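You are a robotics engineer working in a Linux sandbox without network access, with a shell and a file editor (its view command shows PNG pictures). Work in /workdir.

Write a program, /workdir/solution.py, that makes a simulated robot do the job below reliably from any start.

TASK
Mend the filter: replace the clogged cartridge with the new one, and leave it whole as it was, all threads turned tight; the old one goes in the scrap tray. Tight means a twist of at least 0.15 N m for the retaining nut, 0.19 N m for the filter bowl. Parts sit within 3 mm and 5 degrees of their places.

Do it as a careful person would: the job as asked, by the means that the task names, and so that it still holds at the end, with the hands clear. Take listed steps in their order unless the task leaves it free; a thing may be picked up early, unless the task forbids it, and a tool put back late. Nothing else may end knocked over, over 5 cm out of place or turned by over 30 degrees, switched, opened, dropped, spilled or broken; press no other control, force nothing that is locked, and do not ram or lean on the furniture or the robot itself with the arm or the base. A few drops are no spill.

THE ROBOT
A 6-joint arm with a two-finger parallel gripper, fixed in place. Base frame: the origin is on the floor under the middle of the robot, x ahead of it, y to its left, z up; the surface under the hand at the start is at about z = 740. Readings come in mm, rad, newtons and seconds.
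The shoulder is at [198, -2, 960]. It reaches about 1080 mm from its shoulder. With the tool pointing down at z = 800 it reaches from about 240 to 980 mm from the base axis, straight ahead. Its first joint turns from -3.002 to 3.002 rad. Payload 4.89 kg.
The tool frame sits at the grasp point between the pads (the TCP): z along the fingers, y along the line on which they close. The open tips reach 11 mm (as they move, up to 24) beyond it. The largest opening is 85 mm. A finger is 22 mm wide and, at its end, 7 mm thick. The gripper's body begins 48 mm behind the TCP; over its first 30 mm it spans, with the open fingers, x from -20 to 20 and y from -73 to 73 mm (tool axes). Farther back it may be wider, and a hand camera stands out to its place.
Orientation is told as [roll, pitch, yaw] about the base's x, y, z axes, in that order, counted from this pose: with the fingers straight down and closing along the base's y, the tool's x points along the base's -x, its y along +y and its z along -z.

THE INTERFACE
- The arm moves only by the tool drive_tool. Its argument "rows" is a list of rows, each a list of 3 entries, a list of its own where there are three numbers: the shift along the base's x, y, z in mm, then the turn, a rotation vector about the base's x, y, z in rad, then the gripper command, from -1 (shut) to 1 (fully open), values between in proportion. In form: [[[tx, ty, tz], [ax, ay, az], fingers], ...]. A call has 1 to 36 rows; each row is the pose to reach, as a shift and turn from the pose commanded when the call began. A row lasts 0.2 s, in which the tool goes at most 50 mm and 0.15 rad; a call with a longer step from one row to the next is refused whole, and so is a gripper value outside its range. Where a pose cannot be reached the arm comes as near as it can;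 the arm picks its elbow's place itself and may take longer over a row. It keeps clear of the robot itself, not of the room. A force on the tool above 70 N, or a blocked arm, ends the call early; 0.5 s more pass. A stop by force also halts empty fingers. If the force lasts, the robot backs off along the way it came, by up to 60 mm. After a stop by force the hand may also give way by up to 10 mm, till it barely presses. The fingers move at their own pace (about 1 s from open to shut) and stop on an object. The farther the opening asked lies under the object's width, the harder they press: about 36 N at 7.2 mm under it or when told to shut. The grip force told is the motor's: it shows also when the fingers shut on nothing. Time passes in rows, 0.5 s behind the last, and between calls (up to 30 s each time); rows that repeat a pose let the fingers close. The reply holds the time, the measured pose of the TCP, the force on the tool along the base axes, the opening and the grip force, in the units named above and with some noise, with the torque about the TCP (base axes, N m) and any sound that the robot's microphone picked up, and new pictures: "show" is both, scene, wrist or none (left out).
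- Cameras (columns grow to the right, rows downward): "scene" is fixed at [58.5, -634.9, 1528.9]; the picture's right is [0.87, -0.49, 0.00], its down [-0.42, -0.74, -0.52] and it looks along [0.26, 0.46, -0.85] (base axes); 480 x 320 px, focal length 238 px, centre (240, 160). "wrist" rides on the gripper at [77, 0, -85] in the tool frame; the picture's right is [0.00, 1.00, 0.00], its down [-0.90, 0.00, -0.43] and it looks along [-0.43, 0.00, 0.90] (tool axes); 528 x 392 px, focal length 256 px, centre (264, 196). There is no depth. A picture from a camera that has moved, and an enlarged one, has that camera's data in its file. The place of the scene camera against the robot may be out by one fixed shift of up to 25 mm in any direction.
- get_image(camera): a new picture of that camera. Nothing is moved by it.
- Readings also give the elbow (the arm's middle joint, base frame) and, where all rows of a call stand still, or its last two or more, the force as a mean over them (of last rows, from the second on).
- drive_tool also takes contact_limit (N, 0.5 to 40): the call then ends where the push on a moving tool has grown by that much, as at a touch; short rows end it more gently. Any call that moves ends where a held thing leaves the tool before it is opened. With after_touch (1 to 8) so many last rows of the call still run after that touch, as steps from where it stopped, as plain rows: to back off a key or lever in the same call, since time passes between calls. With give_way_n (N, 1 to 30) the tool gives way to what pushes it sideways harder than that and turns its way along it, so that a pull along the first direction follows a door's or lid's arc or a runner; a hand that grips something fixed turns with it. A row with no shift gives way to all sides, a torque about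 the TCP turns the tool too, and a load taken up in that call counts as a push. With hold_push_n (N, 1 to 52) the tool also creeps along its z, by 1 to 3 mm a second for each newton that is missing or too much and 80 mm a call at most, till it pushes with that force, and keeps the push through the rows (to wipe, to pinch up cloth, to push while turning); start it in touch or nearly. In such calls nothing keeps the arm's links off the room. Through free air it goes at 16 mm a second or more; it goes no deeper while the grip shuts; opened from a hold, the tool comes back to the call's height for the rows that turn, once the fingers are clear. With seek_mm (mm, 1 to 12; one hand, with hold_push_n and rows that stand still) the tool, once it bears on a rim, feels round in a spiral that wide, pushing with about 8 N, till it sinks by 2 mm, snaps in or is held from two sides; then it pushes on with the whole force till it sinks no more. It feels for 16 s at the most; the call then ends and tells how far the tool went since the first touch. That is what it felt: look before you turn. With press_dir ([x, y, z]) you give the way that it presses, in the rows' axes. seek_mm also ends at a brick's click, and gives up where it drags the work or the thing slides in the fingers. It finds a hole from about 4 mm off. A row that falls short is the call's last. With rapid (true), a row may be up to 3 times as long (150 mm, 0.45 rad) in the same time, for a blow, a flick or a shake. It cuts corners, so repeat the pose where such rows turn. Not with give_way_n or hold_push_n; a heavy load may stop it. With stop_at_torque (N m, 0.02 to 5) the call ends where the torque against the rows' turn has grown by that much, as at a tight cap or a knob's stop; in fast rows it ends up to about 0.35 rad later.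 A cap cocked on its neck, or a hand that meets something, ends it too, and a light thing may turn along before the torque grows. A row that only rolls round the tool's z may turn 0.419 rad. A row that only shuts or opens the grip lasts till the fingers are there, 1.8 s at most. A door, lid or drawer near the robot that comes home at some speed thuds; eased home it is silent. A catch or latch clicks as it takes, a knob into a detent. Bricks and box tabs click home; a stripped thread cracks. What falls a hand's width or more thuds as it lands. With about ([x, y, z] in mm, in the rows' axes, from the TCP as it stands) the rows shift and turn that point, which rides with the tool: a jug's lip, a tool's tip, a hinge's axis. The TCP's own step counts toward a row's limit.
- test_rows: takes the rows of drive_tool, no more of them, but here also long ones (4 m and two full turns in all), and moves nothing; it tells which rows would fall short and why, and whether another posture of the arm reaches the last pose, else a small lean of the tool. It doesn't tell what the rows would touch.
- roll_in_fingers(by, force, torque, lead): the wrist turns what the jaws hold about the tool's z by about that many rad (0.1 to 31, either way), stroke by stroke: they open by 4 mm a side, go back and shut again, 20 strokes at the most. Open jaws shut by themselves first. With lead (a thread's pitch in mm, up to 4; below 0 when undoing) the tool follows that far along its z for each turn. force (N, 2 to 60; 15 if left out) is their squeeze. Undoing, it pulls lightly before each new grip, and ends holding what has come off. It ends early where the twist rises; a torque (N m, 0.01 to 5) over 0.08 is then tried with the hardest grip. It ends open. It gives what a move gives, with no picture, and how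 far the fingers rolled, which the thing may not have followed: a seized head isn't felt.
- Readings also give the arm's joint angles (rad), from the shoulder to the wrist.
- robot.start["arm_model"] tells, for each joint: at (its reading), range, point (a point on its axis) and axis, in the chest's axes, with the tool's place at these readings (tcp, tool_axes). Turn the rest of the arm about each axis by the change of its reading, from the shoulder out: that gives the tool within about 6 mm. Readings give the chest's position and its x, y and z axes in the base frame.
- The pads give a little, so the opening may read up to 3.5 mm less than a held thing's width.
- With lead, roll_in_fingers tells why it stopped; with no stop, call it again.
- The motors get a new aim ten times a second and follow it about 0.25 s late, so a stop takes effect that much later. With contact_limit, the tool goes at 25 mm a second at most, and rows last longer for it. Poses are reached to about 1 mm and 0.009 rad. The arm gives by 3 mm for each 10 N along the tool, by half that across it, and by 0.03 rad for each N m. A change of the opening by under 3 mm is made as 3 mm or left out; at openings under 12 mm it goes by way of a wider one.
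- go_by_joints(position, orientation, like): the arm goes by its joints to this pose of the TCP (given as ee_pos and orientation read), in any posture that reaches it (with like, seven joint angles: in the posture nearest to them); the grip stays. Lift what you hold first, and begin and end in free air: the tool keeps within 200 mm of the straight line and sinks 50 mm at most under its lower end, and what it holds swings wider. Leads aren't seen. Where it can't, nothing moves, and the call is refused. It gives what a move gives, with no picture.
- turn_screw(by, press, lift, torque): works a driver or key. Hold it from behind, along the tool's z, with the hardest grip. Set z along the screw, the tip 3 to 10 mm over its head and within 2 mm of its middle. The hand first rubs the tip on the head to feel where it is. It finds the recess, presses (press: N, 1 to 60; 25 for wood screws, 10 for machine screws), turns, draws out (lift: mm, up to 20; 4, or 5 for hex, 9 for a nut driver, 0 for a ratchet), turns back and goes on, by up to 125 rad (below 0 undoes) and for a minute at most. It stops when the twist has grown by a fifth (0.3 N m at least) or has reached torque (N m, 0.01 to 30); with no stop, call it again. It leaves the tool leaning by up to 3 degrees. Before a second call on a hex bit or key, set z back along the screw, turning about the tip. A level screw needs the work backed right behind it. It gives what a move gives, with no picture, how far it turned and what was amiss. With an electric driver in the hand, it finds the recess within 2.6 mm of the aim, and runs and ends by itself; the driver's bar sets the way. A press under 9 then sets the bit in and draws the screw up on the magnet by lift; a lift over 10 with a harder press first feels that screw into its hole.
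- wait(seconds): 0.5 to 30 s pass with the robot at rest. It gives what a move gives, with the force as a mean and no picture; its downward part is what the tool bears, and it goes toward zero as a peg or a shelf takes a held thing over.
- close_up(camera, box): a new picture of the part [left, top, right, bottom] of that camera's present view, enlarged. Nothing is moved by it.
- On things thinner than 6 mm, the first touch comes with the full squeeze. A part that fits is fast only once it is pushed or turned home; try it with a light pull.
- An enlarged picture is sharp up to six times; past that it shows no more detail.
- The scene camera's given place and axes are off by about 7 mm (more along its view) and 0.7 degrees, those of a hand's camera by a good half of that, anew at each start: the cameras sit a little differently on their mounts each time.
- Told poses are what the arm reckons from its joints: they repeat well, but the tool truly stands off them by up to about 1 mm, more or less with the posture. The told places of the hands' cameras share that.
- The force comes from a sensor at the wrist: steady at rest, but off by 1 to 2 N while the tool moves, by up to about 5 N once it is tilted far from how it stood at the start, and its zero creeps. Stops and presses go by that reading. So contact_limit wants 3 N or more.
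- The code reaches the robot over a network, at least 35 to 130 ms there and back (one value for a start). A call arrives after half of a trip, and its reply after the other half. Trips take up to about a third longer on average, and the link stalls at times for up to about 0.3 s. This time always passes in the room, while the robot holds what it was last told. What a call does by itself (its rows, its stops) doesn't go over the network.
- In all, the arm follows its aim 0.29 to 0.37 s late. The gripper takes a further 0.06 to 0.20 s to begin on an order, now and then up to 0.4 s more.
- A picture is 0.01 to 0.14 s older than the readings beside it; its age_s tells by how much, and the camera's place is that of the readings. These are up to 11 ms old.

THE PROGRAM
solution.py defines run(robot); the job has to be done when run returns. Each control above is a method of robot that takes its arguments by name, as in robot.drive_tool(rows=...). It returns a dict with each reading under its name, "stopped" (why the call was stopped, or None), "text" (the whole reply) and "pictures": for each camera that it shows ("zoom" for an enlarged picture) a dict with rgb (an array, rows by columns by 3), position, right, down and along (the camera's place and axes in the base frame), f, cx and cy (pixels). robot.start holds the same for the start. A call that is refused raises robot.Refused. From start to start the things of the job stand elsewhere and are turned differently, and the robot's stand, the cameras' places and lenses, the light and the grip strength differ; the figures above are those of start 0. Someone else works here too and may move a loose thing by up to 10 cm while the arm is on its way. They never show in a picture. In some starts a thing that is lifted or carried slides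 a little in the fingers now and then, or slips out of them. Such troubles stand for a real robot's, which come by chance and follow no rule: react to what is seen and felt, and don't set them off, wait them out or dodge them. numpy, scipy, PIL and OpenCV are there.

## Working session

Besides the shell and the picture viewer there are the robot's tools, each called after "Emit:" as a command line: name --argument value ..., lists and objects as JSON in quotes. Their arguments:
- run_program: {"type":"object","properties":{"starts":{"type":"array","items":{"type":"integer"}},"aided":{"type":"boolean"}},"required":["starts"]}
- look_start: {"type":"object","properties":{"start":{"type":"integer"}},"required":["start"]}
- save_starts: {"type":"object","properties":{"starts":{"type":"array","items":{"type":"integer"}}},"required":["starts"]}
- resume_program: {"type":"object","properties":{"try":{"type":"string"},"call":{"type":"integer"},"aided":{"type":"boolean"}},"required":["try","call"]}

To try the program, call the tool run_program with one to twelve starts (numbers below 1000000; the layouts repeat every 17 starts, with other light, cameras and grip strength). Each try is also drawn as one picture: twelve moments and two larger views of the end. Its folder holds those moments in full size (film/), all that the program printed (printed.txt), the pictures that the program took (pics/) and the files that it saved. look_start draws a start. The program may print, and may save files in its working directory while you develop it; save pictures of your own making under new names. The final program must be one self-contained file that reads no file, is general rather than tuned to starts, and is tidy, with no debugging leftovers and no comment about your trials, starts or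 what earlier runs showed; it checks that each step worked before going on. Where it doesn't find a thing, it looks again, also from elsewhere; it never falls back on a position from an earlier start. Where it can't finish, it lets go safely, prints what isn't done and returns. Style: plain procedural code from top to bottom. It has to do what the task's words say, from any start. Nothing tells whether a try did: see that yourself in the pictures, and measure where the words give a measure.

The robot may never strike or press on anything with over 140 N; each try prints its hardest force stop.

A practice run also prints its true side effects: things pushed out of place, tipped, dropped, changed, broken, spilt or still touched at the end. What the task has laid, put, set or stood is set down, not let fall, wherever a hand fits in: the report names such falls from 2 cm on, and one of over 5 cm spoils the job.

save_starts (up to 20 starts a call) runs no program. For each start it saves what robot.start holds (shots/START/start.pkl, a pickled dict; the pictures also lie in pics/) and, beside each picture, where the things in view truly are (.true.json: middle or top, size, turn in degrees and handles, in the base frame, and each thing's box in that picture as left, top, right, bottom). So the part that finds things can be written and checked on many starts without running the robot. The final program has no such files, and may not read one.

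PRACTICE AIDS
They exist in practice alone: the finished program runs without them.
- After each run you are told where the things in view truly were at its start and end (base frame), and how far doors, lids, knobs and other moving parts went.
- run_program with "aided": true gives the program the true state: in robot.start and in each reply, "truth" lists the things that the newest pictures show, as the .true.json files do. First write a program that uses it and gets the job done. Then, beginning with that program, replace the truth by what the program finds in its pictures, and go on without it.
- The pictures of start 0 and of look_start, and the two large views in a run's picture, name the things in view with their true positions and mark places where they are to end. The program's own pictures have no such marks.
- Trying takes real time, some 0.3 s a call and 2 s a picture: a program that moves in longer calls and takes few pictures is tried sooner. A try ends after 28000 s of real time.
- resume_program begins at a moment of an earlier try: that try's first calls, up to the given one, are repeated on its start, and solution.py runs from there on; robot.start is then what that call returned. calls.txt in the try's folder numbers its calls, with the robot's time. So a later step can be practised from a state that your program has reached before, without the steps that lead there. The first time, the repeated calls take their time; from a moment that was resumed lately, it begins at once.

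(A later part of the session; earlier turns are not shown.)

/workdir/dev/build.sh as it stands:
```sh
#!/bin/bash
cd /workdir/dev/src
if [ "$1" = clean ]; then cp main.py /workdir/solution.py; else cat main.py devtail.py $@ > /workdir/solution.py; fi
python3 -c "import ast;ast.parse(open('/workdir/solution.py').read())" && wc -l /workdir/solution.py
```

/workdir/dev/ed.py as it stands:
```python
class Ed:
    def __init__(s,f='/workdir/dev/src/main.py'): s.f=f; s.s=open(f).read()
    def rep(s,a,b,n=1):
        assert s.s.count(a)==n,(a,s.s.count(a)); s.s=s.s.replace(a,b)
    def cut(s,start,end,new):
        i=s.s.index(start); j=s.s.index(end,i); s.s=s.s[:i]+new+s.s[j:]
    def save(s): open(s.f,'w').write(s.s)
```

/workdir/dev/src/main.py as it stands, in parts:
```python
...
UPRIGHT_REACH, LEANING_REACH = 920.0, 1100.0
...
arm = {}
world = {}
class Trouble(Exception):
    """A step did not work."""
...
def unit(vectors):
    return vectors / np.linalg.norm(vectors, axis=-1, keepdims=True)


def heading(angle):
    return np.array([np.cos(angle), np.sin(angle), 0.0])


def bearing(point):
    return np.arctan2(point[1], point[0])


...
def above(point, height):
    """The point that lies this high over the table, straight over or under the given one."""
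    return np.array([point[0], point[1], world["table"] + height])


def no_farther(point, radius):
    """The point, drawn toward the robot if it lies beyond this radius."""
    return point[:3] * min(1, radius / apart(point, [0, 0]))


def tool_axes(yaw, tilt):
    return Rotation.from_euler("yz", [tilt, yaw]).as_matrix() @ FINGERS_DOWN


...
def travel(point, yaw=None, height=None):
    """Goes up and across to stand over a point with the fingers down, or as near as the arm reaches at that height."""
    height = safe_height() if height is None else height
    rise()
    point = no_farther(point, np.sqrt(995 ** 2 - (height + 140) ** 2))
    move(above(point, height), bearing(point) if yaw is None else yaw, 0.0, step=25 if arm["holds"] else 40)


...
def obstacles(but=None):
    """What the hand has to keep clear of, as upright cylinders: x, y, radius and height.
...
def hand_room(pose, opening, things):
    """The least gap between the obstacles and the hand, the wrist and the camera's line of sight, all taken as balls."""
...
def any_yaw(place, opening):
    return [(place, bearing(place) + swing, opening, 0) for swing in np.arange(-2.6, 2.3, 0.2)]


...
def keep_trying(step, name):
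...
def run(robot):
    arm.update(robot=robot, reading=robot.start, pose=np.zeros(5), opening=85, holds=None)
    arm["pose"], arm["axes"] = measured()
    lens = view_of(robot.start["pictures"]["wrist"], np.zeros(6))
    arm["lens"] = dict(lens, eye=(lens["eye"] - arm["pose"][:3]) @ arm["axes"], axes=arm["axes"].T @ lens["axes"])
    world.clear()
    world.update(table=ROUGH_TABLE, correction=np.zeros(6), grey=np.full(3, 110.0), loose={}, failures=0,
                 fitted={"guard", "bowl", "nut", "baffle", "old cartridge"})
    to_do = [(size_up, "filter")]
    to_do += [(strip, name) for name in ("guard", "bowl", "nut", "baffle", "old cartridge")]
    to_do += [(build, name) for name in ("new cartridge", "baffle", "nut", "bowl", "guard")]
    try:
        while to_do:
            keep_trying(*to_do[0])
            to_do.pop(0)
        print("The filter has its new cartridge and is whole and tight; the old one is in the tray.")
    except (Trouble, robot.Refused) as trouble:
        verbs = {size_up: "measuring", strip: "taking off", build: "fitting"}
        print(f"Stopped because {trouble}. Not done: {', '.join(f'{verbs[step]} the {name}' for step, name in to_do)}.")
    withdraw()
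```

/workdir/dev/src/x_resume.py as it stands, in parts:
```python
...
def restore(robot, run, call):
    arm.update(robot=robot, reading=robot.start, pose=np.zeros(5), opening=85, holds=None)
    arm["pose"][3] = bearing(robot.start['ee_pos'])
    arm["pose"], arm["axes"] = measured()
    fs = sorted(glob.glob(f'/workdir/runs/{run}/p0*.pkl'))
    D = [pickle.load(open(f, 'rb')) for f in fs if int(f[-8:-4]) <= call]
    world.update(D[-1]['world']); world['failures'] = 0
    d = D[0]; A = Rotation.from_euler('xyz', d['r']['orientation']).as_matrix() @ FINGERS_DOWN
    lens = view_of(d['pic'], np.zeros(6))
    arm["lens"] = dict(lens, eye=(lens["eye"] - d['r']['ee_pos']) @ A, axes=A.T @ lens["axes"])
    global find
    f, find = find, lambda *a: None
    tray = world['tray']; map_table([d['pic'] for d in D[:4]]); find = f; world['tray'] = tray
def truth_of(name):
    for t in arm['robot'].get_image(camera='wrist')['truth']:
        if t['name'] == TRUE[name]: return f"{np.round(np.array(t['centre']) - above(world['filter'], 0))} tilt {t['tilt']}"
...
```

Emit:
run_program --starts '[312,313,314,315,316,317,318,319,320,321,322,323]' --aided true

```text
start 312: the program ran to its end; ended at 1482 s after 616 calls; force stops 0; side effects: none; picture: runs/050_start312/film.png
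truly, at the start (base frame, mm): cartridge middle [480.0, 388.0, 757.0], turned -19.0 degrees; filter bowl middle [600.0, 570.0, 840.0], turned -90.0 degrees; bowl guard middle [600.0, 570.0, 836.0], turned -90.0 degrees; scrap tray top [618.0, 234.0, 744.0], turned 17.0 degrees
truly, at the end (base frame, mm): retaining nut middle [600.0, 570.0, 860.0], turned 14.0 degrees; filter bowl middle [600.0, 570.0, 840.0], turned -147.0 degrees; bowl guard middle [600.0, 570.0, 836.0], turned -92.0 degrees; clogged cartridge middle [619.0, 235.0, 761.0], turned -56.0 degrees; scrap tray top [618.0, 234.0, 744.0], turned 17.0 degrees; leaflet middle [845.0, 633.0, 873.0], turned -103.0 degrees; scrap tray middle [618.0, 234.0, 752.0], turned 17.0 degrees
FAULT (0, 'guard') [-95. -95. 245.] call 38
Trying again: the guard slipped out of the fingers.
FAULT (1, 'baffle') [-94. -25. 178.] call 258
Trying again: the baffle slipped out of the fingers.
FAULT (1, 'bowl') [-121.   80.  167.] call 449
Trying again: the bowl slipped out of the fingers.
Trying again: the guard is no longer where it was.
FAULT (1, 'guard') [-21. -49. 245.] call 539
Trying again: the guard slipped out of the fingers.
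The filter has its new cartridge and is whole and tight; the old one is in the tray.
calls 616 cpu 56

start 313: the program ran to its end; ended at 308 s after 219 calls; force stops 0; side effects: af guard on the floor; picture: runs/050_start313/film.png
truly, at the start (base frame, mm): cartridge middle [414.0, -685.0, 757.0], turned 143.0 degrees; bowl guard middle [520.0, -650.0, 836.0], turned 180.0 degrees; scrap tray top [276.0, -503.0, 744.0], turned -175.0 degrees
truly, at the end (base frame, mm): cartridge middle [414.0, -685.0, 757.0], turned 143.0 degrees; baffle middle [520.0, -650.0, 846.0], turned -180.0 degrees; retaining nut middle [520.0, -650.0, 860.0], turned -180.0 degrees; filter bowl middle [520.0, -650.0, 840.0], turned -180.0 degrees; clogged cartridge middle [520.0, -650.0, 824.0], turned 180.0 degrees; scrap tray top [270.0, -504.0, 744.0], turned -173.0 degrees; leaflet middle [585.0, -922.0, 873.0], turned 171.0 degrees
FAULT (0, 'guard') [-42.  42. 245.] call 40
Trying again: the guard slipped out of the fingers.
Trying again: the guard is nowhere to be seen within reach.
Trying again: the guard is nowhere to be seen within reach.
Trying again: the guard is nowhere to be seen within reach.
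Trying again: the guard is nowhere to be seen within reach.
Trying again: the guard is nowhere to be seen within reach.
Trying again: the guard is nowhere to be seen within reach.
Trying again: the guard is nowhere to be seen within reach.
Stopped because the guard is nowhere to be seen within reach. Not done: taking off the guard, taking off the bowl, taking off the nut, taking off the baffle, taking off the old cartridge, fitting the new cartridge, fitting the baffle, fitting the nut, fitting the bowl, fitting the guard.
calls 219 cpu 20

start 314: the program ran to its end; ended at 1297 s after 523 calls; force stops 0; side effects: none; picture: runs/050_start314/film.png
truly, at the start (base frame, mm): cartridge middle [380.0, -724.0, 757.0], turned -69.0 degrees; filter bowl middle [570.0, -650.0, 840.0], turned 180.0 degrees; bowl guard middle [570.0, -650.0, 836.0], turned 180.0 degrees; scrap tray top [403.0, -577.0, 744.0], turned -63.0 degrees
truly, at the end (base frame, mm): retaining nut middle [570.0, -650.0, 860.0], turned 71.0 degrees; filter bowl middle [570.0, -650.0, 840.0], turned -148.0 degrees; bowl guard middle [570.0, -650.0, 836.0], turned 179.0 degrees; clogged cartridge middle [404.0, -578.0, 761.0], turned -129.0 degrees; scrap tray top [403.0, -577.0, 744.0], turned -63.0 degrees; leaflet middle [514.0, -895.0, 873.0], turned -178.0 degrees; scrap tray middle [403.0, -577.0, 752.0], turned -63.0 degrees
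FAULT (0, 'bowl') [ 57.  85. 228.] call 88
Trying again: the bowl slipped out of the fingers.
FAULT (1, 'new cartridge') [-22.  -8. 187.] call 239
Trying again: the new cartridge slipped out of the fingers.
FAULT (1, 'bowl') [  9.  13. 222.] call 413
Trying again: the bowl has shifted in the fingers.
The filter has its new cartridge and is whole and tight; the old one is in the tray.
calls 523 cpu 32

start 315: the program ran to its end; ended at 1507 s after 605 calls; force stops 0; side effects: none; picture: runs/050_start315/film.png
truly, at the start (base frame, mm): cartridge middle [602.0, 162.0, 757.0], turned -29.0 degrees; filter bowl middle [600.0, 470.0, 840.0], turned -90.0 degrees; bowl guard middle [600.0, 470.0, 836.0], turned -90.0 degrees; scrap tray top [522.0, 331.0, 744.0], turned -35.0 degrees; scrap tray middle [522.0, 331.0, 752.0], turned -35.0 degrees
truly, at the end (base frame, mm): cartridge middle [600.0, 470.0, 824.0], turned 31.0 degrees; retaining nut middle [600.0, 470.0, 860.0], turned -163.0 degrees; filter bowl middle [600.0, 470.0, 840.0], turned -138.0 degrees; bowl guard middle [600.0, 470.0, 836.0], turned -93.0 degrees; clogged cartridge middle [523.0, 332.0, 761.0], turned -96.0 degrees; scrap tray top [522.0, 331.0, 744.0], turned -35.0 degrees; leaflet middle [791.0, 564.0, 873.0], turned -88.0 degrees; scrap tray middle [522.0, 331.0, 752.0], turned -35.0 degrees
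FAULT (0, 'baffle') [  0.   0. 156.] call 199
Trying again: the baffle slipped out of the fingers.
FAULT (1, 'new cartridge') [   1. -188.  187.] call 247
Trying again: the new cartridge slipped out of the fingers.
FAULT (1, 'nut') [-76. -28. 176.] call 306
Trying again: the nut slipped out of the fingers.
FAULT (1, 'guard') [-149.  -59.  245.] call 524
Trying again: the guard slipped out of the fingers.
The filter has its new cartridge and is whole and tight; the old one is in the tray.
calls 605 cpu 58

start 316: the program ran to its end; ended at 1814 s after 696 calls; force stops 0; side effects: none; picture: runs/050_start316/film.png
truly, at the start (base frame, mm): cartridge middle [569.0, 335.0, 757.0], turned 138.0 degrees; bowl guard middle [600.0, 470.0, 836.0], turned -90.0 degrees; scrap tray top [722.0, 150.0, 744.0], turned -99.0 degrees
truly, at the end (base frame, mm): cartridge middle [600.0, 470.0, 824.0], turned 131.0 degrees; retaining nut middle [600.0, 470.0, 860.0], turned 152.0 degrees; filter bowl middle [600.0, 470.0, 840.0], turned -178.0 degrees; bowl guard middle [600.0, 470.0, 836.0], turned 90.0 degrees; clogged cartridge middle [725.0, 147.0, 761.0], turned -117.0 degrees; scrap tray top [725.0, 145.0, 744.0], turned -98.0 degrees; leaflet middle [787.0, 580.0, 873.0], turned -100.0 degrees
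FAULT (0, 'bowl') [-70.  20. 232.] call 90
Trying again: the bowl slipped out of the fingers.
FAULT (1, 'new cartridge') [ -0.  -2. 187.] call 326
Trying again: the new cartridge slipped out of the fingers.
Trying again: the baffle slipped out of the fingers.
FAULT (1, 'bowl') [-172.   10.  222.] call 496
Trying again: the bowl slipped out of the fingers.
FAULT (1, 'guard') [-30. -20. 245.] call 578
Trying again: the guard slipped out of the fingers.
The filter has its new cartridge and is whole and tight; the old one is in the tray.
calls 696 cpu 192

start 317: the program ran to its end; ended at 1035 s after 522 calls; force stops 0; side effects: af nut on the floor; picture: runs/050_start317/film.png
truly, at the start (base frame, mm): cartridge middle [398.0, -544.0, 757.0], turned -18.0 degrees; bowl guard middle [470.0, -650.0, 836.0], turned 180.0 degrees; scrap tray top [174.0, -715.0, 744.0], turned 154.0 degrees; scrap tray middle [174.0, -715.0, 752.0], turned 154.0 degrees
truly, at the end (base frame, mm): cartridge middle [470.0, -650.0, 824.0], turned -75.0 degrees; baffle middle [470.0, -650.0, 846.0], turned 13.0 degrees; filter bowl middle [330.0, -610.0, 790.0], turned -56.0 degrees; bowl guard middle [470.0, -510.0, 786.0], turned -173.0 degrees; clogged cartridge middle [174.0, -717.0, 761.0], turned 96.0 degrees; scrap tray top [174.0, -715.0, 744.0], turned 154.0 degrees; leaflet middle [508.0, -901.0, 873.0], turned 166.0 degrees
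FAULT (0, 'baffle') [ 94.  63. 178.] call 206
Trying again: the baffle slipped out of the fingers.
FAULT (0, 'old cartridge') [-96. -20. 196.] call 264
Trying again: the old cartridge slipped out of the fingers.
FAULT (1, 'nut') [ -3.   4. 176.] call 343
Trying again: the nut slipped out of the fingers.
Trying again: the nut is nowhere to be seen within reach.
Trying again: the nut is nowhere to be seen within reach.
Trying again: the nut is nowhere to be seen within reach.
Trying again: the nut is nowhere to be seen within reach.
Trying again: the nut is nowhere to be seen within reach.
Trying again: the nut is nowhere to be seen within reach.
Trying again: the nut is nowhere to be seen within reach.
Stopped because the nut is nowhere to be seen within reach. Not done: fitting the nut, fitting the bowl, fitting the guard.
calls 522 cpu 40

start 318: the program ran to its end; ended at 1577 s after 649 calls; force stops 0; side effects: none; picture: runs/050_start318/film.png
truly, at the start (base frame, mm): cartridge middle [513.0, 273.0, 757.0], turned 53.0 degrees; bowl guard middle [600.0, 470.0, 836.0], turned -90.0 degrees; scrap tray top [641.0, 176.0, 744.0], turned -94.0 degrees; scrap tray middle [641.0, 176.0, 752.0], turned -94.0 degrees
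truly, at the end (base frame, mm): cartridge middle [600.0, 470.0, 824.0], turned 97.0 degrees; retaining nut middle [600.0, 470.0, 860.0], turned 74.0 degrees; filter bowl middle [600.0, 470.0, 840.0], turned -66.0 degrees; bowl guard middle [600.0, 470.0, 836.0], turned -90.0 degrees; clogged cartridge middle [641.0, 177.0, 761.0], turned -113.0 degrees; scrap tray top [641.0, 176.0, 744.0], turned -94.0 degrees; leaflet middle [819.0, 355.0, 873.0], turned -91.0 degrees; scrap tray middle [641.0, 176.0, 752.0], turned -94.0 degrees
FAULT (0, 'bowl') [-127.   18.  224.] call 89
Trying again: the bowl slipped out of the fingers.
FAULT (0, 'baffle') [-70. -19. 178.] call 203
Trying again: the baffle slipped out of the fingers.
FAULT (1, 'baffle') [-13.  -3. 178.] call 299
Trying again: the baffle slipped out of the fingers.
FAULT (1, 'nut') [-19.  29. 176.] call 372
Trying again: the nut slipped out of the fingers.
The filter has its new cartridge and is whole and tight; the old one is in the tray.
calls 649 cpu 65

start 319: the program ran to its end; ended at 795 s after 352 calls; force stops 0; side effects: none; picture: runs/050_start319/film.png
truly, at the start (base frame, mm): cartridge middle [696.0, 608.0, 757.0], turned -81.0 degrees; filter bowl middle [600.0, 570.0, 840.0], turned -90.0 degrees; bowl guard middle [600.0, 570.0, 836.0], turned -90.0 degrees; clogged cartridge middle [600.0, 570.0, 824.0], turned -90.0 degrees; scrap tray top [563.0, 330.0, 744.0], turned -5.0 degrees; scrap tray middle [563.0, 330.0, 752.0], turned -5.0 degrees
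truly, at the end (base frame, mm): cartridge middle [788.0, 762.0, 753.0], turned 46.0 degrees; filter bowl middle [460.0, 590.0, 790.0], turned 51.0 degrees; bowl guard middle [500.0, 470.0, 786.0], turned -90.0 degrees; clogged cartridge middle [563.0, 331.0, 761.0], turned -81.0 degrees; scrap tray top [563.0, 330.0, 744.0], turned -5.0 degrees; leaflet middle [871.0, 547.0, 873.0], turned -99.0 degrees; scrap tray middle [563.0, 330.0, 752.0], turned -5.0 degrees
FAULT (0, 'guard') [  0.   0. 186.] call 37
Trying again: the guard slipped out of the fingers.
FAULT (0, 'bowl') [  0.   0. 188.] call 96
Trying again: the bowl slipped out of the fingers.
FAULT (1, 'new cartridge') [ 79.  22. 103.] call 260
Trying again: the new cartridge slipped out of the fingers.
Trying again: the arm cannot reach the place.
Trying again: the arm cannot reach the place.
Trying again: the arm cannot reach the place.
Trying again: the arm cannot reach the place.
Trying again: the arm cannot reach the place.
Trying again: the arm cannot reach the place.
Trying again: the arm cannot reach the place.
Stopped because the arm cannot reach the place. Not done: fitting the new cartridge, fitting the baffle, fitting the nut, fitting the bowl, fitting the guard.
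calls 352 cpu 67

start 320: the program ran to its end; ended at 951 s after 397 calls; force stops 0; side effects: none; picture: runs/050_start320/film.png
truly, at the start (base frame, mm): bowl guard middle [520.0, -700.0, 836.0], turned 180.0 degrees; scrap tray top [276.0, -750.0, 744.0], turned -155.0 degrees
truly, at the end (base frame, mm): cartridge middle [348.0, -703.0, 753.0], turned 61.0 degrees; baffle middle [599.0, -600.0, 745.0], turned -138.0 degrees; retaining nut middle [400.0, -500.0, 748.0], turned 110.0 degrees; filter bowl middle [452.0, -599.0, 790.0], turned 29.0 degrees; bowl guard middle [533.0, -511.0, 786.0], turned -93.0 degrees; clogged cartridge middle [276.0, -752.0, 761.0], turned 163.0 degrees; scrap tray top [275.0, -751.0, 744.0], turned -155.0 degrees; scrap tray middle [275.0, -751.0, 752.0], turned -155.0 degrees; leaflet middle [527.0, -970.0, 873.0], turned 179.0 degrees
FAULT (0, 'guard') [-46.  69. 245.] call 40
Trying again: the guard slipped out of the fingers.
FAULT (0, 'bowl') [-67. 101. 225.] call 174
Trying again: the bowl slipped out of the fingers.
FAULT (1, 'new cartridge') [-110.   74.  187.] call 326
Trying again: the new cartridge slipped out of the fingers.
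Trying again: something is in the way of the new cartridge.
Trying again: something is in the way of the new cartridge.
Trying again: something is in the way of the new cartridge.
Trying again: something is in the way of the new cartridge.
Trying again: something is in the way of the new cartridge.
Trying again: something is in the way of the new cartridge.
Trying again: something is in the way of the new cartridge.
Stopped because something is in the way of the new cartridge. Not done: fitting the new cartridge, fitting the baffle, fitting the nut, fitting the bowl, fitting the guard.
calls 397 cpu 94

start 321: the program ran to its end; ended at 1375 s after 571 calls; force stops 0; side effects: af worn was dropped, not set down; picture: runs/050_start321/film.png
truly, at the start (base frame, mm): filter bowl middle [420.0, -650.0, 840.0], turned 180.0 degrees; bowl guard middle [420.0, -650.0, 836.0], turned 180.0 degrees; clogged cartridge middle [420.0, -650.0, 824.0], turned 180.0 degrees; scrap tray top [238.0, -574.0, 744.0], turned 111.0 degrees
truly, at the end (base frame, mm): cartridge middle [420.0, -650.0, 824.0], turned -33.0 degrees; retaining nut middle [420.0, -650.0, 860.0], turned 52.0 degrees; filter bowl middle [420.0, -650.0, 840.0], turned -159.0 degrees; bowl guard middle [420.0, -650.0, 836.0], turned 179.0 degrees; scrap tray top [238.0, -574.0, 744.0], turned 111.0 degrees; leaflet middle [523.0, -879.0, 873.0], turned 167.0 degrees; scrap tray middle [238.0, -574.0, 752.0], turned 111.0 degrees
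FAULT (0, 'bowl') [ 94.  94. 223.] call 88
Trying again: the bowl slipped out of the fingers.
FAULT (0, 'old cartridge') [-160.   70.  212.] call 218
Trying again: the old cartridge slipped out of the fingers.
FAULT (1, 'baffle') [-10.  67. 178.] call 277
Trying again: the baffle slipped out of the fingers.
FAULT (1, 'guard') [-16.  83. 245.] call 533
Trying again: the guard slipped out of the fingers.
The filter has its new cartridge and is whole and tight; the old one is in the tray.
calls 571 cpu 40

start 322: the program ran to its end; ended at 1560 s after 619 calls; force stops 0; side effects: none; picture: runs/050_start322/film.png
truly, at the start (base frame, mm): cartridge middle [342.0, -791.0, 757.0], turned -145.0 degrees; filter bowl middle [520.0, -750.0, 840.0], turned 180.0 degrees; bowl guard middle [520.0, -750.0, 836.0], turned -180.0 degrees; scrap tray top [265.0, -663.0, 744.0], turned -123.0 degrees; scrap tray middle [265.0, -663.0, 752.0], turned -123.0 degrees
truly, at the end (base frame, mm): cartridge middle [520.0, -750.0, 824.0], turned -133.0 degrees; retaining nut middle [520.0, -750.0, 860.0], turned 51.0 degrees; filter bowl middle [520.0, -750.0, 840.0], turned -95.0 degrees; bowl guard middle [520.0, -750.0, 836.0], turned 59.0 degrees; scrap tray top [265.0, -663.0, 744.0], turned -123.0 degrees; leaflet middle [535.0, -1033.0, 873.0], turned 177.0 degrees; scrap tray middle [265.0, -663.0, 752.0], turned -123.0 degrees
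FAULT (0, 'guard') [-85.  85. 245.] call 40
Trying again: the guard slipped out of the fingers.
FAULT (0, 'bowl') [-32.  32. 236.] call 172
Trying again: the bowl slipped out of the fingers.
FAULT (1, 'bowl') [-56. 182. 222.] call 516
Trying again: the bowl slipped out of the fingers.
The filter has its new cartridge and is whole and tight; the old one is in the tray.
calls 619 cpu 94

start 323: the program ran to its end; ended at 1444 s after 589 calls; force stops 0; side effects: none; picture: runs/050_start323/film.png
truly, at the start (base frame, mm): cartridge middle [485.0, -663.0, 757.0], turned 47.0 degrees; filter bowl middle [620.0, -650.0, 840.0], turned 180.0 degrees; bowl guard middle [620.0, -650.0, 836.0], turned 180.0 degrees; clogged cartridge middle [620.0, -650.0, 824.0], turned 180.0 degrees; scrap tray top [333.0, -592.0, 744.0], turned 154.0 degrees
truly, at the end (base frame, mm): cartridge middle [620.0, -650.0, 824.0], turned 55.0 degrees; retaining nut middle [620.0, -650.0, 860.0], turned 70.0 degrees; filter bowl middle [620.0, -650.0, 840.0], turned 164.0 degrees; bowl guard middle [620.0, -650.0, 836.0], turned -179.0 degrees; clogged cartridge middle [334.0, -593.0, 761.0], turned 142.0 degrees; scrap tray top [333.0, -592.0, 744.0], turned 154.0 degrees; leaflet middle [571.0, -900.0, 873.0], turned -172.0 degrees; scrap tray middle [333.0, -592.0, 752.0], turned 154.0 degrees
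FAULT (0, 'guard') [  0.   0. 168.] call 38
Trying again: the guard slipped out of the fingers.
FAULT (1, 'baffle') [-54.  67. 178.] call 269
Trying again: the baffle slipped out of the fingers.
FAULT (1, 'bowl') [  3.  19. 222.] call 442
Trying again: the bowl slipped out of the fingers.
Trying again: the bowl is nowhere to be seen within reach.
The filter has its new cartridge and is whole and tight; the old one is in the tray.
calls 589 cpu 106
```

```bash
cd /workdir; n=$(grep -n "FAULT" runs/050_start320/log.txt | tail -1 | cut -d: -f1); sed -n $((n)),\$p runs/050_start320/log.txt | grep -v "< fit" | cut -c1-200 | sed -n 10,75p
```

```text
     > build new cartridge
       > height_on_filter new cartridge
 329     drive n6 t789.2 p[520.3, -699.9, 915.1] o[0.0, -0.002, -0.932] F[-0.4, 0.2, -0.3] Tz-0.03 w84.7 g0.0   
 330     close_up [198, 150, 322, 242]
       > stand_up new cartridge
         > get_at new cartridge
           > find new cartridge
 331         drive n8 t791.9 p[410.3, -626.3, 1100.4] o[0.0, -0.003, -0.986] F[-0.2, 0.1, -0.5] Tz-0.04 w84.7 g0.1   
 332         get_image 
             > examine new cartridge [ 349.97 -706.48  753.9 ]
 333           drive n12 t795.2 p[349.9, -706.6, 915.6] o[-0.004, -0.002, 0.29] F[-0.3, 0.2, 0.1] Tz-0.01 w84.7 g0.0   
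 334           get_image 
               > resting_pose view [264.86 167.56] new cartridge
 335             close_up [220, 132, 313, 201]
 336             close_up [210, 125, 323, 209]
               < resting_pose  ([ 333.56 -694.77  753.9 ],[ 0.87 -0.49  0.  ])
             < examine  True
         > turning_place new cartridge
         < turning_place  ([ 290.15 -510.28  765.6 ],-2.45)
         > pick_up new cartridge
           < best_way  (-4.06,[ 348.35 -703.16  767.1 ],-0.52,44.60)
 338       drive n9 t802.6 p[348.4, -703.0, 915.7] o[0.0, 0.0, -0.518] F[-0.3, 0.3, -0.4] Tz-0.03 w44.8 g0.1   
 339         drive n24 t808.9 p[348.2, -703.6, 786.7] o[0.0, 0.0, -0.518] F[0.2, 0.7, 1.2] Tz-0.03 w44.8 g0.0 {'contact_limit': 4} stopped in row 24: the force on the tool changed by as much as was as
           < feel_down  46.10
         ! pick_up Trouble('something is in the way of the new cartridge')
       ! stand_up Trouble('something is in the way of the new cartridge')
     ! build Trouble('something is in the way of the new cartridge')
     > free_hand 
 340   drive n6 t810.8 p[348.0, -703.1, 916.1] o[0.002, 0.0, -0.518] F[0.0, 0.2, -0.3] Tz-0.04 w44.8 g0.0   
     > build new cartridge
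       > stand_up new cartridge
         > get_at new cartridge
           > find new cartridge
             > examine new cartridge [ 348.35 -703.16  753.9 ]
 341           drive n18 t815.2 p[348.0, -703.2, 915.6] o[0.0, -0.002, -2.508] F[-0.5, 0.4, -0.4] Tz-0.02 w84.7 g0.0   
 342           get_image 
               > resting_pose view [259.12 165.32] new cartridge
 343             close_up [215, 131, 307, 199]
 344             close_up [204, 123, 318, 207]
               < resting_pose  ([ 362.38 -712.53  753.9 ],[-0.87  0.49  0.  ])
             < examine  True
         > turning_place new cartridge
         < turning_place  ([ 290.15 -510.28  765.6 ],-2.45)
         > pick_up new cartridge
           < best_way  (-3.85,[ 347.59 -704.16  767.1 ],-0.52,44.60)
 346       drive n18 t824.0 p[347.3, -704.1, 915.6] o[0.002, -0.002, -0.515] F[-0.3, 0.5, -0.3] Tz-0.05 w44.8 g0.0   
 347         drive n24 t830.2 p[347.4, -704.8, 787.0] o[0.0, -0.002, -0.517] F[-0.3, 0.6, 1.3] Tz-0.04 w44.8 g0.0 {'contact_limit': 4} stopped in row 24: the force on the tool changed by as much as wa
           < feel_down  46.40
         ! pick_up Trouble('something is in the way of the new cartridge')
       ! stand_up Trouble('something is in the way of the new cartridge')
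     ! build Trouble('something is in the way of the new cartridge')
     > free_hand 
 348   drive n6 t832.2 p[347.0, -703.8, 915.3] o[0.001, -0.002, -0.517] F[0.1, 0.2, -0.6] Tz-0.06 w44.8 g0.1   
     > build new cartridge
       > stand_up new cartridge
         > get_at new cartridge
           > find new cartridge
             > examine new cartridge [ 347.59 -704.16  753.9 ]
 349           drive n7 t834.3 p[347.3, -704.4, 915.2] o[0.002, -0.002, -1.109] F[0.4, 0.4, -0.2] Tz-0.04 w84.7 g0.1   
 350           get_image 
               > resting_pose view [262.79 165.93] new cartridge
 351             close_up [218, 131, 310, 200]
 352             close_up [207, 123, 321, 208]
               < resting_pose  ([ 363.17 -712.47  753.9 ],[-0.87  0.49  0.  ])
             < examine  True
         > turning_place new cartridge
```

View /workdir/runs/050_start320/film.png

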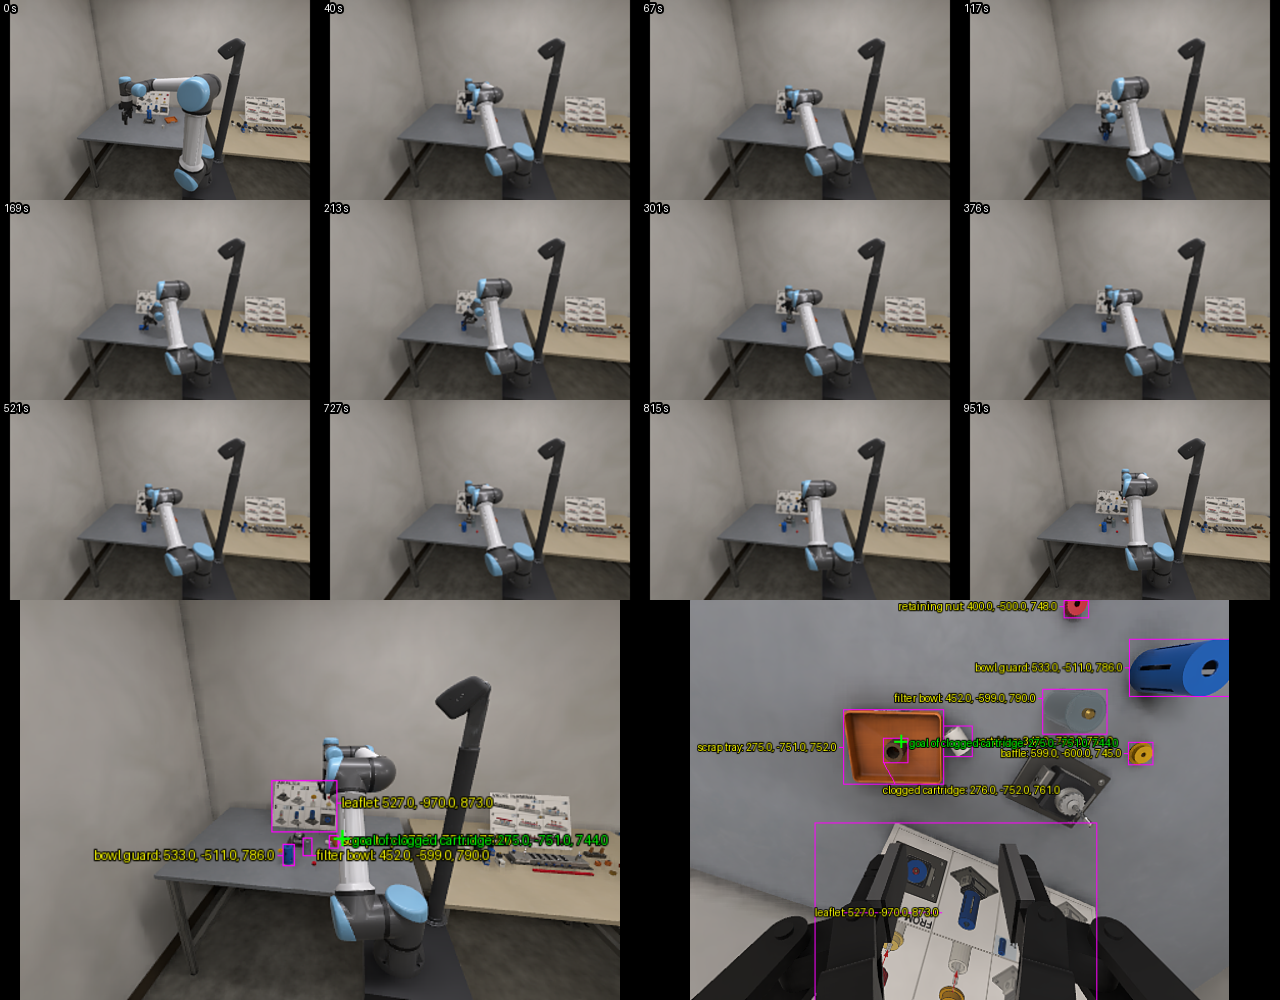

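```bash
cd /workdir/dev; cat > e3.py <<'E'
from ed import Ed
e=Ed()
e.rep('''    least, most = [part["height"]] * 2 if abs(axis @ arm["axes"][:, 1]) > 0.7 else (part["width"], 2 * part["radius"])
''','''    least, most = part["width"], 2 * part["radius"]
    if abs(axis @ arm["axes"][:, 1]) > 0.2:
        least, most = min(least, part["height"]), np.hypot(most, part["height"])
''')
e.rep('''    centres = pose[:3] + balls[:, :3] @ tool_axes(*pose[3:]).T
    forearm = bearing(centres[0]) - 0.25
    wrist = centres[0] - 100 * heading(forearm)
    centres = np.vstack([centres, wrist, wrist - 127 * heading(forearm + np.pi / 2)])
''','''    axes = tool_axes(*pose[3:])
    centres = pose[:3] + balls[:, :3] @ axes.T
    left = heading(bearing(centres[0]) - 0.25 + np.pi / 2)
    wrist = centres[0] - 100 * unit(np.cross(axes[:, 2], left))
    centres = np.vstack([centres, wrist, wrist - 127 * left])
''')
e.cut('''    Returns the room, the place, the yaw and the opening.
''','''    return rooms[best], *ways[best][:3]
''','''    Ways that were blocked before are shunned. Returns the room, the place, the yaw and the opening.
    """
    things = obstacles(name)
    rooms, scores = [], []
    for place, yaw, opening, drawback in ways:
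        room = hand_room(np.array([*place, yaw, 0]), opening, things)
        blocked = sum(abs(np.sin(yaw - other)) < 0.25 and opening == width for other, width in world["blocked"])
        rooms.append(room)
        scores.append(min(room, 22) + 5 * min(room, 3) - 2 * abs(yaw - bearing(place)) - drawback - 40 * blocked)
    best = np.argmax(scores)
''')
e.rep('''def any_yaw(place, opening):
    return [(place, bearing(place) + swing, opening, 0) for''','''def any_yaw(place, opening, drawback=0):
    return [(place, bearing(place) + swing, opening, drawback) for''')
e.rep('''A lying one is taken across if it can be, or else higher up or by its ends."""''','''A lying one is taken across if it can be, or else higher up or askew."""''')
e.rep('''    ways = []
    for yaw in bearing(axis) + np.array([0, np.pi]):
''','''    ways = any_yaw(place, np.hypot(part["height"], 2 * part["radius"]) + 10, 35) if part["height"] < 60 else []
    for yaw in bearing(axis) + np.array([0, np.pi]):
''')
e.rep('''    if touch is not None and touch > level + 12:
        raise Trouble''','''    if touch is not None and touch > level + 12:
        world["blocked"].append((yaw, arm["opening"]))
        raise Trouble''')
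e.rep('''    travel(no_farther(place, UPRIGHT_REACH), yaw)
''','''    if hand_room(np.array([*above(place, level), yaw, tilt]), arm["opening"], obstacles(name)) < -15:
        raise Trouble(f"there is no room for the arm at the {name}")
    travel(no_farther(place, UPRIGHT_REACH), yaw)
''')
e.rep('''def keep_trying(step, name):
    world["failures"] = 0
''','''def keep_trying(step, name):
    world.update(failures=0, blocked=[])
''')
e.rep('''loose={}, failures=0,
''','''loose={},
''')
e.save()
E
python3 e3.py; sed -i "s/world.update(D\[-1\]\['world'\]); world\['failures'\] = 0/world.update(D[-1]['world']); world.update(failures=0, blocked=[])/" src/x_resume.py; sed -i "s/loose={}, failures=0,/loose={}, failures=0, blocked=[],/" src/x_206.py; grep -n "def best_grip" -A22 src/main.py; grep -n "789.2 s" ../runs/050_start320/calls.txt; cat > src/x_go.py <<'E'
def _run(robot):
    restore(robot, '050_start320', 330)
    print(list(world['loose']), world['fitted'])
    keep_trying(build, 'new cartridge')
    print('cartridge', truth_of('new cartridge'))
E
./build.sh x_resume.py x_go.py
```

```text
883:def best_grip(name):
884-    """How to grip a loose part from above. A lying one is taken across if it can be, or else higher up or askew."""
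885-    part = PARTS[name]
886-    foot, axis = world["loose"][name]
887-    steep, reach = axis[2] ** 2, part["grip"] - part["height"] / 2
888-    along = min(reach, 0.3 * part["height"])
889-    place = middle_of(name, foot, axis) + axis * axis[2] * along
890-    place = place + UP * (steep * (reach - along) + (1 - steep) * max(26.5 - part["radius"], 6))
891-    if steep > 0.95:
892-        return best_way(any_yaw(place, 2 * part["radius"] + 18), name)
893-    ways = any_yaw(place, np.hypot(part["height"], 2 * part["radius"]) + 10, 35) if part["height"] < 60 else []
894-    for yaw in bearing(axis) + np.array([0, np.pi]):
895-        ways += [(place, reachable_yaw(yaw, place), 2 * part["radius"] + gap, 18 - gap) for gap in (18, 8)]
896-        if part["height"] > 60:
897-            ways.append((place + 14 * UP, reachable_yaw(yaw, place), 2 * part["radius"] + 12, 30))
898-        else:
899-            ways.append((place, reachable_yaw(yaw + np.pi / 2, place), max(part["height"], 2 * part["radius"]) + 12, 30))
900-    return best_way(ways, name)
901-
902-
903-def pick_up(name):
904-    """Grips a loose part from above, however it rests, and lifts it off."""
905-    foot, axis = world["loose"][name]
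329:329 789.2 s drive_tool
1411 /workdir/solution.py
```

Emit:
resume_program --try "050_start320" --call 330 --aided true

```text
start 320: the program ran to its end; ended at 1068 s after 113 calls; force stops 0; side effects: none; picture: runs/051_start320/film.png
truly, at the start (base frame, mm): bowl guard middle [520.0, -700.0, 836.0], turned 180.0 degrees; scrap tray top [276.0, -750.0, 744.0], turned -155.0 degrees
truly, at the end (base frame, mm): cartridge middle [520.0, -700.0, 824.0], turned 7.0 degrees; baffle middle [599.0, -600.0, 745.0], turned -138.0 degrees; filter bowl middle [452.0, -599.0, 790.0], turned 29.0 degrees; bowl guard middle [533.0, -511.0, 786.0], turned -93.0 degrees; clogged cartridge middle [276.0, -751.0, 761.0], turned 164.0 degrees; leaflet middle [527.0, -970.0, 873.0], turned 179.0 degrees; scrap tray middle [275.0, -750.0, 752.0], turned -154.0 degrees
['guard', 'bowl', 'nut', 'baffle', 'old cartridge'] set()
Trying again: the fingers did not close on the new cartridge.
cartridge [-0.  0. 83.] tilt 0
calls 113 cpu 27
```

```bash
cd /workdir; grep -v "< fit" runs/051_start320/log.txt | grep -i "best_way\|TRUTH cartridge\|HELD\|Trouble\|resting_pose  \|> pick_up\|> turn_over\|n3 .* g[1-9][0-9]" | cut -c1-150 | head -60
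```

```text
   4            TRUTH cartridge [348.0, -703.0, 753.0] yaw 61.0 tilt 90
               < resting_pose  ([ 333.66 -695.43  753.9 ],[ 0.87 -0.5   0.  ])
         > pick_up new cartridge
           < best_way  (6.06,[ 348.41 -703.87  767.1 ],-2.71,53.17)
  13       drive n3 t814.8 p[348.6, -703.9, 767.3] o[0.0, 0.005, -2.711] F[-0.2, 0.4, 0.0] Tz-0.02 w42.4 g42.9   
  13          TRUTH cartridge [348.0, -704.0, 753.0] yaw 60.0 tilt 90
  14          HELD cartridge [-0.35 -0.35 -6.7 ] tilt 90
  15        HELD cartridge [-0.67 -0.38 -6.7 ] tilt 90
  16        HELD cartridge [ 0.33 -0.03 -6.7 ] tilt 90
  17            HELD cartridge [-1.42  0.01 10.99] tilt 90
  18          TRUTH cartridge [290.0, -512.0, 754.0] yaw -91.0 tilt 90
               < resting_pose  ([ 273.14 -512.55  753.9 ],[ 1.   -0.03  0.  ])
         > pick_up new cartridge
           < best_way  (87.40,[ 290.13 -513.08  767.1 ],-0.03,44.60)
  28       drive n3 t854.5 p[290.1, -514.1, 767.8] o[-0.002, 0.005, -0.032] F[-0.3, 0.3, 0.4] Tz0.0 w26.0 g43.7   
  28          TRUTH cartridge [290.0, -514.0, 753.0] yaw -92.0 tilt 90
  29          HELD cartridge [-0.18 -0.07 -5.7 ] tilt 90
  30        HELD cartridge [-0.09 -0.37 -5.9 ] tilt 90
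  31        HELD cartridge [ 0.42  0.05 -5.8 ] tilt 90
  32            HELD cartridge [-0.12  0.25 -6.5 ] tilt 90
  33            HELD cartridge [-0.12  0.25 -6.4 ] tilt 90
  34            HELD cartridge [-0.25  0.4  -6.2 ] tilt 90
               < resting_pose  ([ 276.92 -522.8   753.9 ],[0.77 0.64 0.  ])
         > turn_over new cartridge -2.45
  44            TRUTH cartridge [256.0, -583.0, 754.0] yaw 12.0 tilt 90
  46       drive n3 t901.6 p[293.0, -510.5, 768.1] o[-0.003, -0.52, -2.452] F[-1.5, -0.1, 0.2] Tz0.02 w0.0 g35.3   
         ! turn_over Trouble('the fingers did not close on the new cartridge')
       ! stand_up Trouble('the fingers did not close on the new cartridge')
     ! build Trouble('the fingers did not close on the new cartridge')
               < resting_pose  ([ 260.11 -600.1   753.9 ],[-0.2   0.98  0.  ])
         > pick_up new cartridge
           < best_way  (89.16,[ 256.72 -583.44  767.1 ],-1.37,44.60)
  63       drive n3 t940.2 p[256.9, -584.7, 767.6] o[-0.001, 0.004, -1.368] F[-0.4, 0.0, 0.7] Tz-0.03 w26.4 g43.6   
  63          TRUTH cartridge [257.0, -583.0, 753.0] yaw 11.0 tilt 90
  64          HELD cartridge [ 1.61  0.36 -6.99] tilt 90
  65        HELD cartridge [ 1.39  0.41 -7.09] tilt 90
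  66        HELD cartridge [ 1.32 -0.2  -6.99] tilt 90
  67            HELD cartridge [ 1.18 -0.19 -6.89] tilt 90
  68            HELD cartridge [ 1.29 -0.13 -6.8 ] tilt 90
  69            HELD cartridge [ 1.22 -0.55 -6.59] tilt 90
  70          TRUTH cartridge [291.0, -510.0, 754.0] yaw -51.0 tilt 90
               < resting_pose  ([ 278.21 -521.1   753.9 ],[0.77 0.64 0.  ])
         > turn_over new cartridge -2.45
  81       drive n3 t992.2 p[294.3, -508.9, 767.9] o[-0.004, -0.52, -2.445] F[-1.4, -0.1, 0.5] Tz0.02 w26.8 g43.7   
  81          TRUTH cartridge [292.0, -511.0, 753.0] yaw -50.0 tilt 90
  82          HELD cartridge [ 4.49  0.35 -6.63] tilt 90
  83          HELD cartridge [ 5.01 -0.27 -7.04] tilt 90
  84          HELD cartridge [ 3.76 -0.   -6.96] tilt 0
  85       drive n3 t1001.8 p[280.5, -520.1, 840.4] o[0.007, 1.05, -2.44] F[0.8, 2.5, 2.3] Tz-0.14 w26.8 g44.2   
  85          HELD cartridge [ 3.96 -0.27 -7.26] tilt 0
  86              HELD cartridge [ 3.78 -0.04 -7.37] tilt 0
  87              HELD cartridge [ 3.83 -0.23 -7.09] tilt 0
  88            TRUTH cartridge [291.0, -511.0, 757.0] yaw 0.0 tilt 0
               < resting_pose  ([ 291.83 -511.22  740.6 ],[0. 0. 1.])
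       > pick_up new cartridge
         < best_way  (66.38,[ 291.83 -511.22  778.6 ],-1.05,44.60)
 100     drive n3 t1037.7 p[290.7, -512.3, 778.4] o[-0.005, 0.003, -1.047] F[-0.5, -0.1, 0.7] Tz-0.02 w26.8 g43.8   
 100        TRUTH cartridge [290.0, -512.0, 757.0] yaw 0.0 tilt 0
 105     drive n3 t1048.8 p[520.7, -701.8, 927.5] o[-0.005, 0.0, -0.927] F[-0.7, 1.0, 0.1] Tz-0.02 w26.8 g43.4   
 108       drive n3 t1062.7 p[519.8, -699.9, 845.6] o[-0.002, -0.011, -0.927] F[0.2, -1.1, 0.3] Tz-0.03 w26.8 g44.0 {'hold_push_n': 8, 'seek_mm': 5} s
```

```bash
cd /workdir/dev; diff src/main_v4.py src/main.py; cp src/main.py src/main_v6.py; ./build.sh clean; awk 'length>135' ../solution.py | wc -l; python3 - <<'E'
import ast,builtins
s=open('/workdir/solution.py').read(); t=ast.parse(s)
defs={n.name for n in t.body if isinstance(n,(ast.FunctionDef,ast.ClassDef))}
names=[n for n in ast.walk(t) if isinstance(n,ast.Name)]
loads={n.id for n in names if isinstance(n.ctx,ast.Load)}
print('unused defs',defs-loads)
for f in t.body:
    if isinstance(f,ast.FunctionDef):
        st={n.id for n in ast.walk(f) if isinstance(n,ast.Name) and isinstance(n.ctx,ast.Store)}|{a.arg for a in f.args.args}
        ld={n.id for n in ast.walk(f) if isinstance(n,ast.Name) and isinstance(n.ctx,ast.Load)}
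        if st-ld-{'_'}: print(f.name,st-ld)
stores={n.id for n in names if isinstance(n.ctx,ast.Store)}|{a.arg for a in ast.walk(t) if isinstance(a,ast.arg)}|{n.name for n in ast.walk(t) if isinstance(n,(ast.FunctionDef,ast.ClassDef,ast.ExceptHandler))}|{(a.asname or a.name) for a in ast.walk(t) if isinstance(a,ast.alias)}
print('undefined',loads-stores-set(dir(builtins)))
E
```

```text
20a21
> UPRIGHT_REACH, LEANING_REACH = 920.0, 1100.0
30c31
<                   drums=[(25.5, 0, 92)], rims=[(23.5, 0), (7.5, 92)], rests=(0, 90, 180)),
---
>                   drums=[(25.5, 0, 92)], rims=[(22.6, 0), (7.5, 92)], rests=(0, 90, 180)),
94a96,100
> def no_farther(point, radius):
>     """The point, drawn toward the robot if it lies beyond this radius."""
>     return point[:3] * min(1, radius / apart(point, [0, 0]))
> 
> 
186c192,194
<     least, most = [part["height"]] * 2 if abs(axis @ arm["axes"][:, 1]) > 0.7 else (part["width"], 2 * part["radius"])
---
>     least, most = part["width"], 2 * part["radius"]
>     if abs(axis @ arm["axes"][:, 1]) > 0.2:
>         least, most = min(least, part["height"]), np.hypot(most, part["height"])
234,235c242,244
<         move(above(arm["pose"], max(arm["pose"][2] - world["table"], CLEAR_HEIGHT)), step=15)
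<         move(tilt=0.0)
---
>         height = max(arm["pose"][2] - world["table"], CLEAR_HEIGHT)
>         move(above(arm["pose"], height), step=15)
>         move(above(no_farther(arm["pose"], UPRIGHT_REACH), height), tilt=0.0)
244c253
<     point = point * min(1, np.sqrt(995 ** 2 - (height + 140) ** 2) / apart(point, [0, 0]))
---
>     point = no_farther(point, np.sqrt(995 ** 2 - (height + 140) ** 2))
594c603
<     return 330 < apart(point, [0, 0]) < 990 and apart(point, world["filter"]) < MAP_REACH - 20 and depth.max() < 20
---
>     return 330 < apart(point, [0, 0]) < LEANING_REACH and apart(point, world["filter"]) < MAP_REACH - 20 and depth.max() < 20
627,630c636,640
<     centres = pose[:3] + balls[:, :3] @ tool_axes(*pose[3:]).T
<     forearm = bearing(centres[0]) - 0.25
<     wrist = centres[0] - 100 * heading(forearm)
<     centres = np.vstack([centres, wrist, wrist - 127 * heading(forearm + np.pi / 2)])
---
>     axes = tool_axes(*pose[3:])
>     centres = pose[:3] + balls[:, :3] @ axes.T
>     left = heading(bearing(centres[0]) - 0.25 + np.pi / 2)
>     wrist = centres[0] - 100 * unit(np.cross(axes[:, 2], left))
>     centres = np.vstack([centres, wrist, wrist - 127 * left])
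639c649
<     Returns the room, the place, the yaw and the opening.
---
>     Ways that were blocked before are shunned. Returns the room, the place, the yaw and the opening.
642,644c652,658
<     rooms = [hand_room(np.array([*place, yaw, 0]), opening, things) for place, yaw, opening, _ in ways]
<     best = np.argmax([min(room, 22) + 2 * min(room, 4) - 2 * abs(yaw - bearing(place)) - drawback
<                       for room, (place, yaw, _, drawback) in zip(rooms, ways)])
---
>     rooms, scores = [], []
>     for place, yaw, opening, drawback in ways:
>         room = hand_room(np.array([*place, yaw, 0]), opening, things)
>         blocked = sum(abs(np.sin(yaw - other)) < 0.25 and opening == width for other, width in world["blocked"])
>         rooms.append(room)
>         scores.append(min(room, 22) + 5 * min(room, 3) - 2 * abs(yaw - bearing(place)) - drawback - 40 * blocked)
>     best = np.argmax(scores)
648,649c662,663
< def any_yaw(place, opening):
<     return [(place, bearing(place) + swing, opening, 0) for swing in np.arange(-2.6, 2.3, 0.2)]
---
> def any_yaw(place, opening, drawback=0):
>     return [(place, bearing(place) + swing, opening, drawback) for swing in np.arange(-2.6, 2.3, 0.2)]
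723c737,745
< def trial_poses(view, pixel, name, slants, floors, count):
---
> def open_end_up(view, foot, axis):
>     """Whether the guard, standing on either end, shows its dark inside within a bright rim."""
>     top = foot + axis * PARTS["guard"]["height"] * (axis[2] > 0)
>     ring = np.array([heading(angle) for angle in np.linspace(0, 2 * np.pi, 36)])
>     inside, rim = (np.median(sample(view["rgb"].max(2), project(view, top + radius * ring))) for radius in (16, 24))
>     return inside < 0.7 * rim
> 
> 
> def possible_poses(view, pixel, name, slants, floors, count):
743,746c765,768
<                 for foot, axis in trial_poses(wide, pixel, name, on_end, [0], 1) for shift in (0, -5, 5)]
<     lying = trial_poses(wide, pixel, name, [slant for slant in part["rests"] if slant % 180], [0], max(part["mark"] // 2, 12))
<     askew = (trial_poses(wide, pixel, name, on_end, [8, 50, 100], 1)
<              + trial_poses(wide, pixel, name, (40, 90, 140)[:len(on_end) + 1], [4, 50], 6))
---
>                 for foot, axis in possible_poses(wide, pixel, name, on_end, [0], 1) for shift in (0, -5, 5)]
>     lying = possible_poses(wide, pixel, name, [slant for slant in part["rests"] if slant % 180], [0], max(part["mark"] // 2, 12))
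>     askew = (possible_poses(wide, pixel, name, on_end, [8, 50, 100], 1)
>              + possible_poses(wide, pixel, name, (40, 90, 140)[:len(on_end) + 1], [4, 50], 6))
758a781,782
>             if name == "guard" and abs(axis[2]) > 0.95 and open_end_up(view, foot, axis) == (axis[2] > 0):
>                 foot, axis = foot + axis * part["height"], -axis
806c830
<     raise Trouble(f"the {name} is nowhere to be seen")
---
>     raise Trouble(f"the {name} is nowhere to be seen within reach")
860c884
<     """How to grip a loose part from above. A lying one is taken across if it can be, or else higher up or by its ends."""
---
>     """How to grip a loose part from above. A lying one is taken across if it can be, or else higher up or askew."""
869c893
<     ways = []
---
>     ways = any_yaw(place, np.hypot(part["height"], 2 * part["radius"]) + 10, 35) if part["height"] < 60 else []
886a911
>         world["blocked"].append((yaw, arm["opening"]))
933a959,992
> def grip_leaning(name, yaw, tilt, back, gap):
>     """Grips a loose part with the hand leaning and the TCP this far short of its middle, and lifts it off."""
>     foot, axis = world["loose"][name]
>     middle = middle_of(name, foot, axis)
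>     place = middle - back * heading(yaw)
>     level = max(TIP_REACH * np.cos(tilt) - FINGER_WIDTH / 2 * np.sin(tilt) + 1.6, 2 * (middle[2] - world["table"]) - 20)
>     arm["opening"] = 2 * PARTS[name]["radius"] + gap
>     if hand_room(np.array([*above(place, level), yaw, tilt]), arm["opening"], obstacles(name)) < -15:
>         raise Trouble(f"there is no room for the arm at the {name}")
>     travel(no_farther(place, UPRIGHT_REACH), yaw)
>     move(above(place, safe_height()), tilt=tilt)
>     touch = feel_down(level, step=4)
>     if touch is not None and touch > level + 5:
>         raise Trouble(f"something is in the way of the {name}")
>     if touch is not None:
>         move(arm["pose"][:3] + 3 * UP)
>     close_on(name, foot, axis)
>     lift_off(name, 15)
> 
> 
> def draw_in(name):
>     """Brings a part closer that is too far out for the upright hand. Fingers that point outward reach farther."""
>     foot, axis = world["loose"][name]
>     outward = bearing(middle_of(name, foot, axis))
>     grips = 2 if PARTS[name]["height"] > 60 else 4
>     swing = wrapped(grips * (bearing(axis) - outward)) / grips if abs(axis[2]) < 0.97 else 0
>     spot, yaw = turning_place(name)
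>     grip_leaning(name, outward + np.clip(swing, -0.7, 0.7), -0.55, 10, 30)
>     move(above(arm["pose"][:3] - 30 * heading(outward), safe_height()), step=15)
>     move(above(spot, safe_height()), yaw, step=25)
>     set_down()
>     free_hand()
> 
> 
935c994
<     """Finds a part, and moves the guard or the bowl away if that leaves the hand no room to grip it."""
---
>     """Finds a part, brings it closer if it is far out, and moves the guard or the bowl away if the hand has no room."""
936a996,998
>     if apart(middle_of(name, *world["loose"][name]), [0, 0]) > UPRIGHT_REACH:
>         draw_in(name)
>         find(name)
955c1017
<     middle, ahead = middle_of(name, foot, axis), heading(yaw)
---
>     middle = middle_of(name, foot, axis)
958d1019
<     high = middle[2] - world["table"]
961,971c1022
<     level = max(TIP_REACH * np.cos(first * share) - FINGER_WIDTH / 2 * np.sin(first * share) + 1.6, 2 * high - 20)
<     arm["opening"] = 2 * part["radius"] + 18
<     travel(middle - back * ahead, yaw)
<     move(tilt=first * share)
<     touch = feel_down(level, step=4)
<     if touch is not None and touch > level + 5:
<         raise Trouble(f"something is in the way of the {name}")
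<     if touch is not None:
<         move(arm["pose"][:3] + 3 * UP)
<     close_on(name, foot, axis)
<     lift_off(name, 15)
---
>     grip_leaning(name, yaw, first * share, back, 18)
1190c1241
<     world["failures"] = 0
---
>     world.update(failures=0, blocked=[])
1219c1270
<     world.update(table=ROUGH_TABLE, correction=np.zeros(6), grey=np.full(3, 110.0), loose={}, failures=0,
---
>     world.update(table=ROUGH_TABLE, correction=np.zeros(6), grey=np.full(3, 110.0), loose={},
1283 /workdir/solution.py
0
unused defs {'run'}
undefined set()
```

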